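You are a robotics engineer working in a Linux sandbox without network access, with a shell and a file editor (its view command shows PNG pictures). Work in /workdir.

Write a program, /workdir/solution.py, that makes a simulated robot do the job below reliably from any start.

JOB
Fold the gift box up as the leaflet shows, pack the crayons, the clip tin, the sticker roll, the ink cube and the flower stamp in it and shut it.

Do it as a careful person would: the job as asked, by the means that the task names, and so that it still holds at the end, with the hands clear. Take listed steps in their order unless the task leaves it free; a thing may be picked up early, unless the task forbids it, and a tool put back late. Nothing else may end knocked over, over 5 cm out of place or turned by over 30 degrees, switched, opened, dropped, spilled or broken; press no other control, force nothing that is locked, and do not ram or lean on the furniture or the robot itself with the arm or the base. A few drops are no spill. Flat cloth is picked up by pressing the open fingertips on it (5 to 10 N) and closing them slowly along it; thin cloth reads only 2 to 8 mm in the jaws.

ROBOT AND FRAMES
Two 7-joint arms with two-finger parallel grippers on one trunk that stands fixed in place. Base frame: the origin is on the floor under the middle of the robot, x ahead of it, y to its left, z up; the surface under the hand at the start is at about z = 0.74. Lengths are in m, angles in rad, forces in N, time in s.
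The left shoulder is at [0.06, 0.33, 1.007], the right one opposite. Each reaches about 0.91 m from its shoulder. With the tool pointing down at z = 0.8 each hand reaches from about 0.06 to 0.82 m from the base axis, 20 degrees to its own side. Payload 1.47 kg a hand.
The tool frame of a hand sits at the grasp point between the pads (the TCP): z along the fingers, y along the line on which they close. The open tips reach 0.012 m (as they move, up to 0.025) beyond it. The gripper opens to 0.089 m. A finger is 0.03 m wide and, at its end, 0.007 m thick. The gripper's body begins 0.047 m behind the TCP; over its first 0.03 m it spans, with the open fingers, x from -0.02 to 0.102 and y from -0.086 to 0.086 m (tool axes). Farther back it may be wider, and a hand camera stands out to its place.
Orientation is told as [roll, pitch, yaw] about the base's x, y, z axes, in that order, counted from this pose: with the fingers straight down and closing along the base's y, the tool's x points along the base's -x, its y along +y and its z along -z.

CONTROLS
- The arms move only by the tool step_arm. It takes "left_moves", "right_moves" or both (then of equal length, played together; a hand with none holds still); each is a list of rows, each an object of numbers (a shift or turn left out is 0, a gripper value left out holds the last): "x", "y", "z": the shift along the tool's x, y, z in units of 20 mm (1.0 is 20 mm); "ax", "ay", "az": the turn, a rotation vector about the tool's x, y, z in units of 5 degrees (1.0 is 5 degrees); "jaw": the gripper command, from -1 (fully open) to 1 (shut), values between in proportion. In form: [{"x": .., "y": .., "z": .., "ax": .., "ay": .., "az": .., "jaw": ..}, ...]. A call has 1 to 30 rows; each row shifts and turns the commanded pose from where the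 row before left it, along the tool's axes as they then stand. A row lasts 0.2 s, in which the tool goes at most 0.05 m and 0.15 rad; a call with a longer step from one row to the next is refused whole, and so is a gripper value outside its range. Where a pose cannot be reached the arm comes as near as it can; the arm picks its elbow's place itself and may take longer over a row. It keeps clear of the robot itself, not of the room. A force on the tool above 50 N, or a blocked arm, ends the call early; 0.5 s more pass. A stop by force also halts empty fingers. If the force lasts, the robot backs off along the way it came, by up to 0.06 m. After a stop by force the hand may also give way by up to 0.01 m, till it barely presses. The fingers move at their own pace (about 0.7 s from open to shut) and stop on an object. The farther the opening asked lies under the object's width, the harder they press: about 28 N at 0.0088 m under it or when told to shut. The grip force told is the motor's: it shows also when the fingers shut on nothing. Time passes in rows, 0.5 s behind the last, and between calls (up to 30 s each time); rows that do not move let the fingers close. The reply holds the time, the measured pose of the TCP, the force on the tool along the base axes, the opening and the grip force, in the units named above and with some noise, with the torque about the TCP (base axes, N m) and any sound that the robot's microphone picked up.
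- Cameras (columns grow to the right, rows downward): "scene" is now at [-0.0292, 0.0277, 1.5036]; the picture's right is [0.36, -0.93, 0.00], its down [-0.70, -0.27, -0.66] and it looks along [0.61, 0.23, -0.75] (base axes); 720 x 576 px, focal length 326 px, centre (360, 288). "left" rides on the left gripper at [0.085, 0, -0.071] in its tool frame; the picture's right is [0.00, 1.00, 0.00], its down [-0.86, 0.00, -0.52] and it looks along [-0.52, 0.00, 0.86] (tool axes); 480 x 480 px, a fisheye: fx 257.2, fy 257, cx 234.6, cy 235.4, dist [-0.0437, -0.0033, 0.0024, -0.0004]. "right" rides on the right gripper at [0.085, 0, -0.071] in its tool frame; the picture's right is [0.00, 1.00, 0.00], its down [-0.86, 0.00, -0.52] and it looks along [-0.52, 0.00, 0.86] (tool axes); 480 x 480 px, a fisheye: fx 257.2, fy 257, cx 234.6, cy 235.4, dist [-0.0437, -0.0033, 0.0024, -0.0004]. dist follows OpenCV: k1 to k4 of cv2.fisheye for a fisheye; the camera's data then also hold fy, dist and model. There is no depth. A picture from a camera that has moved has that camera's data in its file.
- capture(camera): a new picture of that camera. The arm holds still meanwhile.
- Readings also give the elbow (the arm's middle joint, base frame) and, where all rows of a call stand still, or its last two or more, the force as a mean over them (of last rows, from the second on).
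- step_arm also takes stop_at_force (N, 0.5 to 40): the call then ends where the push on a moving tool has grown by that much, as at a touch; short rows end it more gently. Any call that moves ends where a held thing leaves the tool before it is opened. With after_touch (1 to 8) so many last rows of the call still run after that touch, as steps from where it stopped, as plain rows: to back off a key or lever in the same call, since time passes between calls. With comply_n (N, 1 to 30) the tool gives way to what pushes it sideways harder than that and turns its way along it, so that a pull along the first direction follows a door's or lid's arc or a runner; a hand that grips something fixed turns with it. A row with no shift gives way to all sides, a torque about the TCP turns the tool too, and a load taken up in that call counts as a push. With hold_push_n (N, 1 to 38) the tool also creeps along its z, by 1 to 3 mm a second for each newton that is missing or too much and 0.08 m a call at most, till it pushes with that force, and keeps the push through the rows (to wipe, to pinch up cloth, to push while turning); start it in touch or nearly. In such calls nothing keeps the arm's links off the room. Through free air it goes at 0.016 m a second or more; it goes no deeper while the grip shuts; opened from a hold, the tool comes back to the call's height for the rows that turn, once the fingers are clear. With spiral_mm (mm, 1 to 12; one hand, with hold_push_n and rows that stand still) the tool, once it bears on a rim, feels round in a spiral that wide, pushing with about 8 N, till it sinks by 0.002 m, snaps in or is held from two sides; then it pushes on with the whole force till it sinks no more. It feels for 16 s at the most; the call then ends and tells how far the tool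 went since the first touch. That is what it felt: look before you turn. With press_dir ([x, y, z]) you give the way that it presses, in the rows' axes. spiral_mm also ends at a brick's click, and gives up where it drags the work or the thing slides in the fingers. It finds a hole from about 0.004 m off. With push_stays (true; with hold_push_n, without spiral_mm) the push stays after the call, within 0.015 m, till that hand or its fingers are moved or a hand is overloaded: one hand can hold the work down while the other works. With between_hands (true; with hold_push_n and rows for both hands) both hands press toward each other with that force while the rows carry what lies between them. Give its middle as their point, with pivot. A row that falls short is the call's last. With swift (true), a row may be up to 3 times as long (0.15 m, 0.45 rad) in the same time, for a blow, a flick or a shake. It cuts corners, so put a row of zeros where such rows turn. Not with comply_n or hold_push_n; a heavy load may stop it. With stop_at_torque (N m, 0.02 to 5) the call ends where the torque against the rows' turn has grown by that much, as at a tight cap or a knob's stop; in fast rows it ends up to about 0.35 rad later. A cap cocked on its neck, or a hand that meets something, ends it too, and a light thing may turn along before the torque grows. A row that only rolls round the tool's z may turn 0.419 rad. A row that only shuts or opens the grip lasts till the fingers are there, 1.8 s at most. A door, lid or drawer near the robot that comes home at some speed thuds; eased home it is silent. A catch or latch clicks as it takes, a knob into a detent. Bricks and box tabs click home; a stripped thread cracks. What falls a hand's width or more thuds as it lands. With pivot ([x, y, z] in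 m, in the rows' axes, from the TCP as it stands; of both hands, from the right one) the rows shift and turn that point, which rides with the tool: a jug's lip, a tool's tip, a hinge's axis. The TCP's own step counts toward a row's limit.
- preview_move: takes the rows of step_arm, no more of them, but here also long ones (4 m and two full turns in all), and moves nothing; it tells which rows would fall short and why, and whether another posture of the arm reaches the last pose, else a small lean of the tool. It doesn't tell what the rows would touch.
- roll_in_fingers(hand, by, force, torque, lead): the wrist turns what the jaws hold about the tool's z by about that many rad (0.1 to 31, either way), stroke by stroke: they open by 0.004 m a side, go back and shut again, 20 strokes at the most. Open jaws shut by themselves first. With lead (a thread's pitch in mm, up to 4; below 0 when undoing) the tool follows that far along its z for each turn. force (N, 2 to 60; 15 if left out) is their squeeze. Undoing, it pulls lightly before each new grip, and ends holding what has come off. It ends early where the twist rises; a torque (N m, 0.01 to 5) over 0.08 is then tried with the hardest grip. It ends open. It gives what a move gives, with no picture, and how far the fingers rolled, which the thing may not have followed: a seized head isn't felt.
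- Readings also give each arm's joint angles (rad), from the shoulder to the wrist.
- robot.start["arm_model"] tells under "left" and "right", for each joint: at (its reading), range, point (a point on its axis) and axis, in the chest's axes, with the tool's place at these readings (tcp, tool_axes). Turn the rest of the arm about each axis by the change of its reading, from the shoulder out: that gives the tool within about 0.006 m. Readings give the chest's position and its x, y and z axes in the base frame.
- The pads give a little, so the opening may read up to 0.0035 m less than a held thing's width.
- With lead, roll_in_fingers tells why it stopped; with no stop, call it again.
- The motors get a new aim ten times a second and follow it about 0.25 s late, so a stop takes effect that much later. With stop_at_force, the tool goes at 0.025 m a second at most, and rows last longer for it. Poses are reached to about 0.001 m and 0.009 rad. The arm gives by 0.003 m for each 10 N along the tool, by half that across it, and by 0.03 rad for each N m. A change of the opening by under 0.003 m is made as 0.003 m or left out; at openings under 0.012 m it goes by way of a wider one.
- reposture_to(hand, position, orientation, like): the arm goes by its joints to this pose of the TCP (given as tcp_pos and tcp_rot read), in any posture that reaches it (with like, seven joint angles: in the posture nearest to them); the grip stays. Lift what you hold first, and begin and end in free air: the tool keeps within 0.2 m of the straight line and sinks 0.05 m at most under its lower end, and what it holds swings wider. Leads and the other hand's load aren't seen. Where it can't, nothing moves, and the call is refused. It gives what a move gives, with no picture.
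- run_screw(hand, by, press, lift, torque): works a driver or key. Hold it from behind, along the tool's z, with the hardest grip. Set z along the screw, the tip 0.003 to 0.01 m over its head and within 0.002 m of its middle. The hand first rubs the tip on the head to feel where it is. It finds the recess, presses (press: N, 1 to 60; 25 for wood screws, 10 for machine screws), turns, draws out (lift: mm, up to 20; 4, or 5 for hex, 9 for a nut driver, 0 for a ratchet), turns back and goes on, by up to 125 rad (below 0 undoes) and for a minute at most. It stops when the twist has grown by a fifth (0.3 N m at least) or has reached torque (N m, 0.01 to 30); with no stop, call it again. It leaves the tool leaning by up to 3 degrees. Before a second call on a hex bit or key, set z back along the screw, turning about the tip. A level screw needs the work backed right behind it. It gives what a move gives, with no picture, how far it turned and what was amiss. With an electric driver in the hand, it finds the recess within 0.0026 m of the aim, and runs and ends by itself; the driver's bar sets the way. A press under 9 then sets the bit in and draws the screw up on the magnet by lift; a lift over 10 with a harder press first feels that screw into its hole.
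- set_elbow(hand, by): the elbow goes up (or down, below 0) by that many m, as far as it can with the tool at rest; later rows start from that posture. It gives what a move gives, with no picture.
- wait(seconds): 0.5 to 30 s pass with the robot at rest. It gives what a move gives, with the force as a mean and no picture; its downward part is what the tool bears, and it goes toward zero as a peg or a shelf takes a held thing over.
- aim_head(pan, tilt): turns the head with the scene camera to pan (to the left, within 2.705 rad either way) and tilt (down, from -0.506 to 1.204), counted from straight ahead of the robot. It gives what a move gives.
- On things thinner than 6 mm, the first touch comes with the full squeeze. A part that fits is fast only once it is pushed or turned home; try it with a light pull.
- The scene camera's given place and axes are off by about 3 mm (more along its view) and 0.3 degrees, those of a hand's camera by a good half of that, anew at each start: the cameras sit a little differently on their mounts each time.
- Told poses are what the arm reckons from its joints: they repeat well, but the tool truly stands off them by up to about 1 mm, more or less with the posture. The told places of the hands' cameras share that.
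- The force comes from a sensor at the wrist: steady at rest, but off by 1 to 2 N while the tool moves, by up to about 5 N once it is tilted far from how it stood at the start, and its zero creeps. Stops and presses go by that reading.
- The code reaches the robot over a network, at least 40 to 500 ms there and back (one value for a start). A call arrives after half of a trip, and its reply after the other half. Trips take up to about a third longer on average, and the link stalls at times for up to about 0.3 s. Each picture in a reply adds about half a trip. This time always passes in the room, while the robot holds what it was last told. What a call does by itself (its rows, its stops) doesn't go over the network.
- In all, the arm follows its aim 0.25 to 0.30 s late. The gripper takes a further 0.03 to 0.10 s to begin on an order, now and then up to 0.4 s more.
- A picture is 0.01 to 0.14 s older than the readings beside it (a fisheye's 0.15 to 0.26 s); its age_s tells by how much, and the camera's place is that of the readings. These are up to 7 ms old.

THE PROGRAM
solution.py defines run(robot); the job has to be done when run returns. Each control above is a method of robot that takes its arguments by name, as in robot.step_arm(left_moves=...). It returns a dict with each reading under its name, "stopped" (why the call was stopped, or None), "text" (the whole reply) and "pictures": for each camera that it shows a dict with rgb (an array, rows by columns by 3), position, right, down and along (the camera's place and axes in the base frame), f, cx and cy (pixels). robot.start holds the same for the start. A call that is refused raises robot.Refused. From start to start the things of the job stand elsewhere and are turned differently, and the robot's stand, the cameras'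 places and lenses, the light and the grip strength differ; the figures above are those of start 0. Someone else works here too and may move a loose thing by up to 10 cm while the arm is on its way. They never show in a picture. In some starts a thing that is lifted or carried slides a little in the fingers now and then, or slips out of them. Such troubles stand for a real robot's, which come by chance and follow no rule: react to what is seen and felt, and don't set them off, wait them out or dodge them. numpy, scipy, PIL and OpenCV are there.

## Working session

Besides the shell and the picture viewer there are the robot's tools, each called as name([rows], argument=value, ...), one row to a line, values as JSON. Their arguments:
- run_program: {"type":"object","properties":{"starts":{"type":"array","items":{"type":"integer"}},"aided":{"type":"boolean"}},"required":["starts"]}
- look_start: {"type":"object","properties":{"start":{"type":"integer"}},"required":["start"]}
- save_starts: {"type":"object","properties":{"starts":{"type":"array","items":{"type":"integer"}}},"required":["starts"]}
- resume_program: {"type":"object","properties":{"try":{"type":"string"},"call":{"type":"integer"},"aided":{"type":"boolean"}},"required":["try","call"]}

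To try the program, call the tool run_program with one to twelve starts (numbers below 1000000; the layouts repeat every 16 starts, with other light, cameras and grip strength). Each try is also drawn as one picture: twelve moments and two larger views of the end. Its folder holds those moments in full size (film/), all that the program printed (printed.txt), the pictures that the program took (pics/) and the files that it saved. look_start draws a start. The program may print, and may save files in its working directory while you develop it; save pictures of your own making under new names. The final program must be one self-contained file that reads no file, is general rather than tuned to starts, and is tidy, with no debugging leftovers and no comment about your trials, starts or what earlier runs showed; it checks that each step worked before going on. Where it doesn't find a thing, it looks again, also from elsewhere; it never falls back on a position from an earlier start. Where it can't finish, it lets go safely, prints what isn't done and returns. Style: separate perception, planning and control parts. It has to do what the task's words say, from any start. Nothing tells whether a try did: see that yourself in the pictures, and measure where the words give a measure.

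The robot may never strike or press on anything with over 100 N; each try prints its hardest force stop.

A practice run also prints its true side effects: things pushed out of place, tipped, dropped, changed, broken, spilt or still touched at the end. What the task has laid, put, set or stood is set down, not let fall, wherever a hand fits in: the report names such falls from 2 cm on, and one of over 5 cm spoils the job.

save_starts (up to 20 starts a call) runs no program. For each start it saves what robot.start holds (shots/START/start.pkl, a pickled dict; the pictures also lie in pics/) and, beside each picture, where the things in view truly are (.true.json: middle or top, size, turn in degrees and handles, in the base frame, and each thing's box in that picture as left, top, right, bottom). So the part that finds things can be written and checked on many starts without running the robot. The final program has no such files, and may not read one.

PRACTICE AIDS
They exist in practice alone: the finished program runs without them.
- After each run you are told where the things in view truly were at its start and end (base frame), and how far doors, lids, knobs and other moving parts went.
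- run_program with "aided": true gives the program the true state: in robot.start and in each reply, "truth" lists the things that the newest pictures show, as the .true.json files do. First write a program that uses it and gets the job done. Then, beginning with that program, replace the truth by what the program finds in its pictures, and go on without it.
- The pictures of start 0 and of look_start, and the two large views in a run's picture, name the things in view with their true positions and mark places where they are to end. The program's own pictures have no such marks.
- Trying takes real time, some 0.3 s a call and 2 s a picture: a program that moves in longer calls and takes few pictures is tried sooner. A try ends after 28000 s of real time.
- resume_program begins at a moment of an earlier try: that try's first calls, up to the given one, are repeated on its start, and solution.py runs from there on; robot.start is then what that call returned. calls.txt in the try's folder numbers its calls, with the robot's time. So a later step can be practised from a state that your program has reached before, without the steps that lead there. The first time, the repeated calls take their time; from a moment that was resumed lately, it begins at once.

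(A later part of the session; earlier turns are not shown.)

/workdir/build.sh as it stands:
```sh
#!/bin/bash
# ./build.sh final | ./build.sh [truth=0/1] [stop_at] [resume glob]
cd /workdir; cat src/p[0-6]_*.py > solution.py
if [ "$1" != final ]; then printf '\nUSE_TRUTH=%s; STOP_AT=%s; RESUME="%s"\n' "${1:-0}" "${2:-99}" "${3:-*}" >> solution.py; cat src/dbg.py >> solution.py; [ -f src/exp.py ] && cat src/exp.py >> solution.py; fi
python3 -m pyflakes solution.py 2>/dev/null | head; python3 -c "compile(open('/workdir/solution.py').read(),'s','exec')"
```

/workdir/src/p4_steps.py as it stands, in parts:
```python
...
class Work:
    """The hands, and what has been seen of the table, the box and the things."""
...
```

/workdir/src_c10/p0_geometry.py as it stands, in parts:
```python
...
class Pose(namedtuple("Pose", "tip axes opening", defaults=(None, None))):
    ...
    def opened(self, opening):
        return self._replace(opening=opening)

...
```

```bash
cd /workdir; sed -n '/STEP 4/,/STEP 6/p' runs/071_start82/log.txt | cut -c1-200 | sed -n 6,32p; cat > src/exp.py <<'E'

_r0=run
def run(robot):
    i0=Work.__init__
    def init(self,robot):
        i0(self,robot); self.box.folds.update({'right side':68,'right front ear':87,'right back ear':90,'left side':90}); self.hands.aims['left']=self.hands.aims['left'].opened(0)
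    Work.__init__=init
    _r0(robot)
E
./build.sh 0 6 '069_start82'
```

```text
#87 reposture<set_right_elbow | SL=90 SR=82 eLB=89 eLF=84 box -1,0 y-0 t0
  LOOK fold the right ears in views 1 err [ 0.7  1.6 -0.2] sup 0.93 0.6s
#88 crimp_ear<crimp_ears |r -74.2,-147.7,8.6 F 0.5,-0.1,0.5 o0.0 | SL=90 SR=82 eLB=89 eLF=84 eRF=-32 box -1,-2 y0 t0
#89 crimp_ear<crimp_ears |l 11.5,91.7,16.6 F 3.5,3.1,1.2 o3.2 |r -47.2,-86.3,10.7 F -2.9,-3.0,0.1 o17.3 | SL=90 SR=93 eLB=89 eLF=84 eRF=157 box 3,0 y2 t0
#90 crimp_ear<crimp_ears |r -93.0,-91.5,73.0 F 0.0,0.2,-0.4 o43.9 | SL=90 SR=83 eLB=89 eLF=84 eRF=81 box -1,-2 y0 t0
#91 crimp_ear<crimp_ears |r 73.3,-147.8,8.8 F 0.4,-0.2,0.3 o0.0 | SL=90 SR=83 eLB=89 eLF=84 eRB=-32 wR=13 box -1,-2 y0 t0
#92 crimp_ear<crimp_ears |l 8.0,90.9,16.5 F -4.9,3.1,9.3 o3.2 |r 47.5,-88.6,12.2 F 2.7,-2.6,-0.1 o12.8 | SL=90 SR=91 eLB=89 eLF=84 eRB=164 eRF=81 wR=13 box -5,0 y-1 t0
#93 crimp_ear<crimp_ears |r 92.6,-91.9,73.4 F 0.0,0.0,-0.6 o43.9 | SL=90 SR=83 eLB=89 eLF=84 eRB=85 wR=13 box -1,-2 y0 t0
#94 fold_right_ears<f |r 92.0,-91.2,102.7 F 0.0,0.2,-0.5 o43.9 | SL=90 SR=83 eLB=89 eLF=84 eRB=85 wR=13 box -1,-2 y0 t0
#95 look<fold_right_ears |l 9.8,89.9,16.5 F -0.8,0.1,3.0 o2.9 |r -50.2,-120.3,179.9 F 0.6,-0.1,0.5 o88.7 | SL=90 eLB=89 eLF=84 eRB=85 eRF=81 box -1,-2 y0 t0
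#97 look<fold_right_ears |l 9.8,89.9,16.5 F -0.9,0.2,2.9 o2.9 |r -0.5,-150.4,199.8 F 0.9,-0.2,0.6 o88.7 | SL=90 eLB=89 eLF=84 eRB=85 eRF=81 box -1,-2 y0 t0
#99 reposture<set_right_elbow | SL=90 eLB=89 eLF=84 eRB=85 eRF=81 box -1,-2 y0 t0
  LOOK fold the right ears in views 2 err [ 0.1  2.4 -0.1] sup 0.94 SR 83/83(1.0) eRF 82/81(0.9) eRB 87/85(0.9) 0.6s
== STEP 5 fold and latch the front wall from call 99 t=209
#100 move_box<fold_front |l -15.3,75.7,16.5 F 1.4,0.7,3.5 o2.9 | SL=90 eLB=89 eLF=84 eRB=85 eRF=81 box -27,-16 y-0 t0
#101 raise_front<fold_front |l 10.5,89.2,16.4 F -0.2,0.0,3.3 o2.9 |r 21.6,-113.5,175.4 F 0.4,-0.3,-0.1 o12.1 | SL=90 SR=83 eLB=89 eLF=84 eRB=85 box 0,-2 y1 t0
#102 raise_front<fold_front |l 10.5,89.2,16.4 F -0.6,-0.4,3.4 o2.9 |r 19.7,-109.6,170.2 F 0.3,-0.0,-0.1 o0.0 | SL=90 SR=83 eLB=89 eLF=84 eRB=85 box 0,-2 y1 t0
#103 reposture<set_right_elbow |l 10.5,89.2,16.4 F 0.1,-0.1,3.3 o2.9 | SL=90 SR=83 eLB=89 eLF=84 eRB=85 box 0,-2 y1 t0
#104 raise_front<fold_front |l 15.1,89.0,28.9 F -0.8,-0.6,2.2 o2.9 |r -180.0,6.7,72.2 F 0.8,0.7,1.4 o0.0 | B=11 SL=90 eLB=89 eLF=84 eRF=81 box 1,-2 y0 t12
#105 raise_front<fold_front |r -157.4,6.5,27.2 F -0.6,-0.1,1.6 o0.0 | B=11 SL=90 eLB=89 eLF=84 eRF=81 box 2,-2 y0 t12
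#106 raise_front<fold_front |l 11.1,88.9,16.4 F 1.7,-0.1,4.6 o3.2 |r -74.0,3.7,85.4 F -0.3,-0.3,1.8 o0.0 | F=88 I=4 SL=90 SR=80 T=5 eLB=89 eLF=90 eRF=89 box 1,-3 y1 t0
#107 roll_over<fold_front |l 11.2,88.7,16.3 F 2.5,-0.3,2.1 o3.2 |r -57.7,0.4,59.7 F 1.1,0.0,6.1 o35.3 | F=91 I=12 SL=90 SR=83 T=64 eLB=89 eLF=93 eRF=99 box 2,-3 y1 t0
#108 roll_over<fold_front |r -56.1,1.5,14.6 F -0.5,0.3,1.0 o28.8 | F=91 I=50 SL=90 SR=91 T=98 eLB=89 eLF=91 eRF=92 box 1,-3 y1 t0
    !! stopped in row 8 (right hand): the held thing left the tool; the commanded pose is now the measured one
#109 roll_over<fold_front |l 11.3,89.1,16.3 F -0.8,0.4,5.2 o3.2 |r -55.9,1.7,14.4 F -0.5,0.3,6.4 o28.8 | F=91 I=50 SL=90 SR=91 T=98 eLB=89 eLF=90 eRF=91 box 1,-2 y1 t0
#110 roll_over<fold_front |l 10.6,88.4,16.5 F -1.1,0.1,5.4 o2.9 |r -59.6,1.3,13.7 F 2.2,0.3,3.2 o32.0 | F=90 I=53 SL=90 SR=91 T=98 eLB=89 eLF=90 eRF=90 box 0,-3 y0 t0
#111 roll_over<fold_front |l 10.4,88.3,16.4 F -1.3,0.1,5.7 o3.2 |r -65.2,0.8,13.9 F 2.2,0.8,3.8 o16.0 | F=90 I=96 SL=90 SR=88 T=73 eLB=89 eLF=90 eRF=90 box -1,-3 y0 t0
```

resume_program(try="069_start82", call=97, aided=true)

```text
start 82: the program ran to its end; ended at 288 s after 41 calls; force stops 0; side effects: none; picture: runs/072_start82/film.png
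truly, at the start (base frame, m): gift box middle [0.474, 0.124, 0.741], turned -68.0 degrees; crayons middle [0.373, -0.141, 0.753], turned 94.0 degrees; gift box inside top [0.476, 0.125, 0.743], turned -68.0 degrees; clip tin middle [0.528, -0.165, 0.753], turned 108.0 degrees; sticker roll middle [0.441, -0.086, 0.753], turned 98.0 degrees; ink cube middle [0.515, -0.076, 0.753], turned 92.0 degrees; flower stamp middle [0.453, -0.175, 0.754], turned 106.0 degrees; gift box left side middle [0.432, 0.229, 0.741], turned to 0.0 degrees (shut 90.0, open 0.0); gift box left front ear middle [0.343, 0.193, 0.741], turned to -0.0 degrees (shut 90.0, open 0.0); gift box front wall middle [0.388, 0.089, 0.741], turned to -0.0 degrees (shut 90.0, open 0.0); gift box wall top middle [0.365, 0.08, 0.741], turned to -0.0 degrees (shut 90.0, open 0.0); gift box left back ear middle [0.518, 0.264, 0.741], turned to 0.0 degrees (shut 90.0, open 0.0); gift box back wall middle [0.561, 0.159, 0.741], turned to -0.0 degrees (shut 90.0, open 0.0); gift box inner wall middle [0.342, 0.071, 0.741], turned to 0.0 degrees (shut 90.0, open 0.0); gift box right side middle [0.517, 0.019, 0.741], turned to 0.0 degrees (shut 90.0, open 0.0); gift box right front ear middle [0.428, -0.016, 0.741], turned to -0.0 degrees (shut 90.0, open 0.0)
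truly, at the end (base frame, m): gift box middle [0.394, 0.131, 0.741], turned -87.0 degrees; crayons middle [0.373, -0.141, 0.753], turned 94.0 degrees; gift box inside top [0.396, 0.131, 0.743], turned -87.0 degrees; clip tin middle [0.528, -0.165, 0.753], turned 108.0 degrees; sticker roll middle [0.441, -0.086, 0.753], turned 98.0 degrees; ink cube middle [0.515, -0.076, 0.753], turned 92.0 degrees; flower stamp middle [0.453, -0.175, 0.754], turned 106.0 degrees; gift box right back ear middle [0.467, 0.067, 0.763], turned to 88.3 degrees (shut 90.0, open 0.0); gift box right side middle [0.4, 0.039, 0.763], turned to 88.8 degrees (shut 90.0, open 0.0); gift box wall top middle [0.326, 0.126, 0.785], turned to 84.3 degrees (shut 90.0, open 0.0); gift box left side middle [0.388, 0.222, 0.763], turned to 88.8 degrees (shut 90.0, open 0.0); gift box right front ear middle [0.33, 0.062, 0.764], turned to 89.5 degrees (shut 90.0, open 0.0); gift box back wall middle [0.487, 0.136, 0.742], turned to 0.0 degrees (shut 90.0, open 0.0); gift box inner wall middle [0.329, 0.127, 0.764], turned to 94.7 degrees (shut 90.0, open 0.0); gift box left back ear middle [0.458, 0.202, 0.763], turned to 89.1 degrees (shut 90.0, open 0.0); gift box front wall middle [0.322, 0.126, 0.763], turned to 89.3 degrees (shut 90.0, open 0.0)
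truly, parts that move: gift box left side turns from 90 (shut) to 0 (open) degrees: 0 at the start, 0 to 92.2 on the way, 88.8 at the end; gift box left front ear turns from 90 (shut) to 0 (open) degrees: -0 at the start, -0 to 90 on the way, 89.5 at the end; gift box front wall turns from 90 (shut) to 0 (open) degrees: -0 at the start, -0.4 to 90.6 on the way, 89.3 at the end; gift box wall top turns from 90 (shut) to 0 (open) degrees: -0 at the start, -0 to 97.7 on the way, 84.3 at the end; gift box left back ear turns from 90 (shut) to 0 (open) degrees: 0 at the start, 0 to 89.2 on the way, 89.1 at the end; gift box back wall turns from 90 (shut) to 0 (open) degrees: -0 at the start, -0.3 to 11.3 on the way, 0 at the end; gift box inner wall turns from 90 (shut) to 0 (open) degrees: 0 at the start, 0 to 110.1 on the way, 94.7 at the end; gift box right side turns from 90 (shut) to 0 (open) degrees: 0 at the start, 0 to 91 on the way, 88.8 at the end
```

```bash
cd /workdir; rm src/exp.py; sed -n '1,/STEP 5/p' runs/072_start82/log.txt | cut -c1-200; ./build.sh 0
```

```text
resume (np.float64(136.10000000000002), 4)
#82 _init<init |l 11.0,90.8,17.4 F 0.3,-0.3,3.4 o2.9 |r -51.2,-117.3,180.0 F 0.6,0.1,0.6 o88.7 | SL=90 eLB=89 eLF=84 eRB=89 eRF=86 box -0,-0 y0 t0
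== STEP 4 fold the right ears in from call 82 t=208
#83 look<fold_right_ears |l 11.0,90.8,17.4 F 0.1,-0.2,3.9 o2.9 |r 0.8,-150.7,200.3 F 0.5,0.2,1.0 o88.7 | SL=90 eLB=89 eLF=84 eRB=89 box -0,-0 y0 t0
#85 reposture<set_right_elbow |l 11.0,90.8,17.4 F -0.3,-0.2,4.2 o2.9 | SL=90 eLB=89 eLF=84 eRB=89 box -0,-0 y0 t0
  LOOK fold the right ears in views 1 err [-1.   2.9 -0.5] sup 0.95 0.5s
#86 straighten_right_wall<fold_right_ears |l 11.4,88.6,17.4 F -0.3,0.1,4.3 o2.9 |r -0.5,-108.0,18.1 F 0.1,-0.1,0.0 o59.9 | SL=90 SR=68 eLB=89 eLF=84 eRB=89 eRF=86 box 1,-3 y0 t0
#87 straighten_right_wall<fold_right_ears |l 11.4,88.7,17.4 F -0.3,0.3,4.5 o2.9 |r 0.1,-107.5,73.0 F 0.1,-0.1,0.0 o60.5 | SL=90 SR=83 eLB=89 eLF=84 eRB=89 eRF=86 box 1,-3 y0 t0
#88 fold_right_ears<f |l 11.4,88.7,17.4 F -0.3,0.2,4.3 o2.9 |r -0.4,-107.7,103.0 F 0.2,0.3,-0.3 o60.5 | SL=90 SR=83 eLB=89 eLF=84 eRB=89 eRF=86 box 1,-3 y0 t0
#89 look<fold_right_ears |l 11.7,88.6,17.3 F 1.2,0.0,2.8 o2.9 |r -50.5,-120.2,179.8 F 0.3,-0.1,0.6 o88.7 | SL=90 eLB=89 eLF=84 eRB=89 eRF=86 box 1,-3 y0 t0
#91 look<fold_right_ears |l 11.7,88.5,17.3 F -0.1,0.1,4.2 o2.9 |r -0.4,-150.1,200.2 F 0.7,0.1,0.5 o88.7 | SL=90 eLB=89 eLF=84 eRB=88 eRF=86 box 1,-3 y0 t0
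#93 reposture<set_right_elbow |l 11.6,88.5,17.3 F -0.1,0.4,4.3 o2.9 | SL=90 eLB=89 eLF=84 eRB=88 eRF=86 box 1,-3 y0 t0
  LOOK fold the right ears in views 2 err [ 0.8  3.4 -0.4] sup 0.94 SR 82/83(0.9) eRF 87/86(1.0) eRB 90/88(0.9) 1.0s
== STEP 5 fold and latch the front wall from call 93 t=226
```

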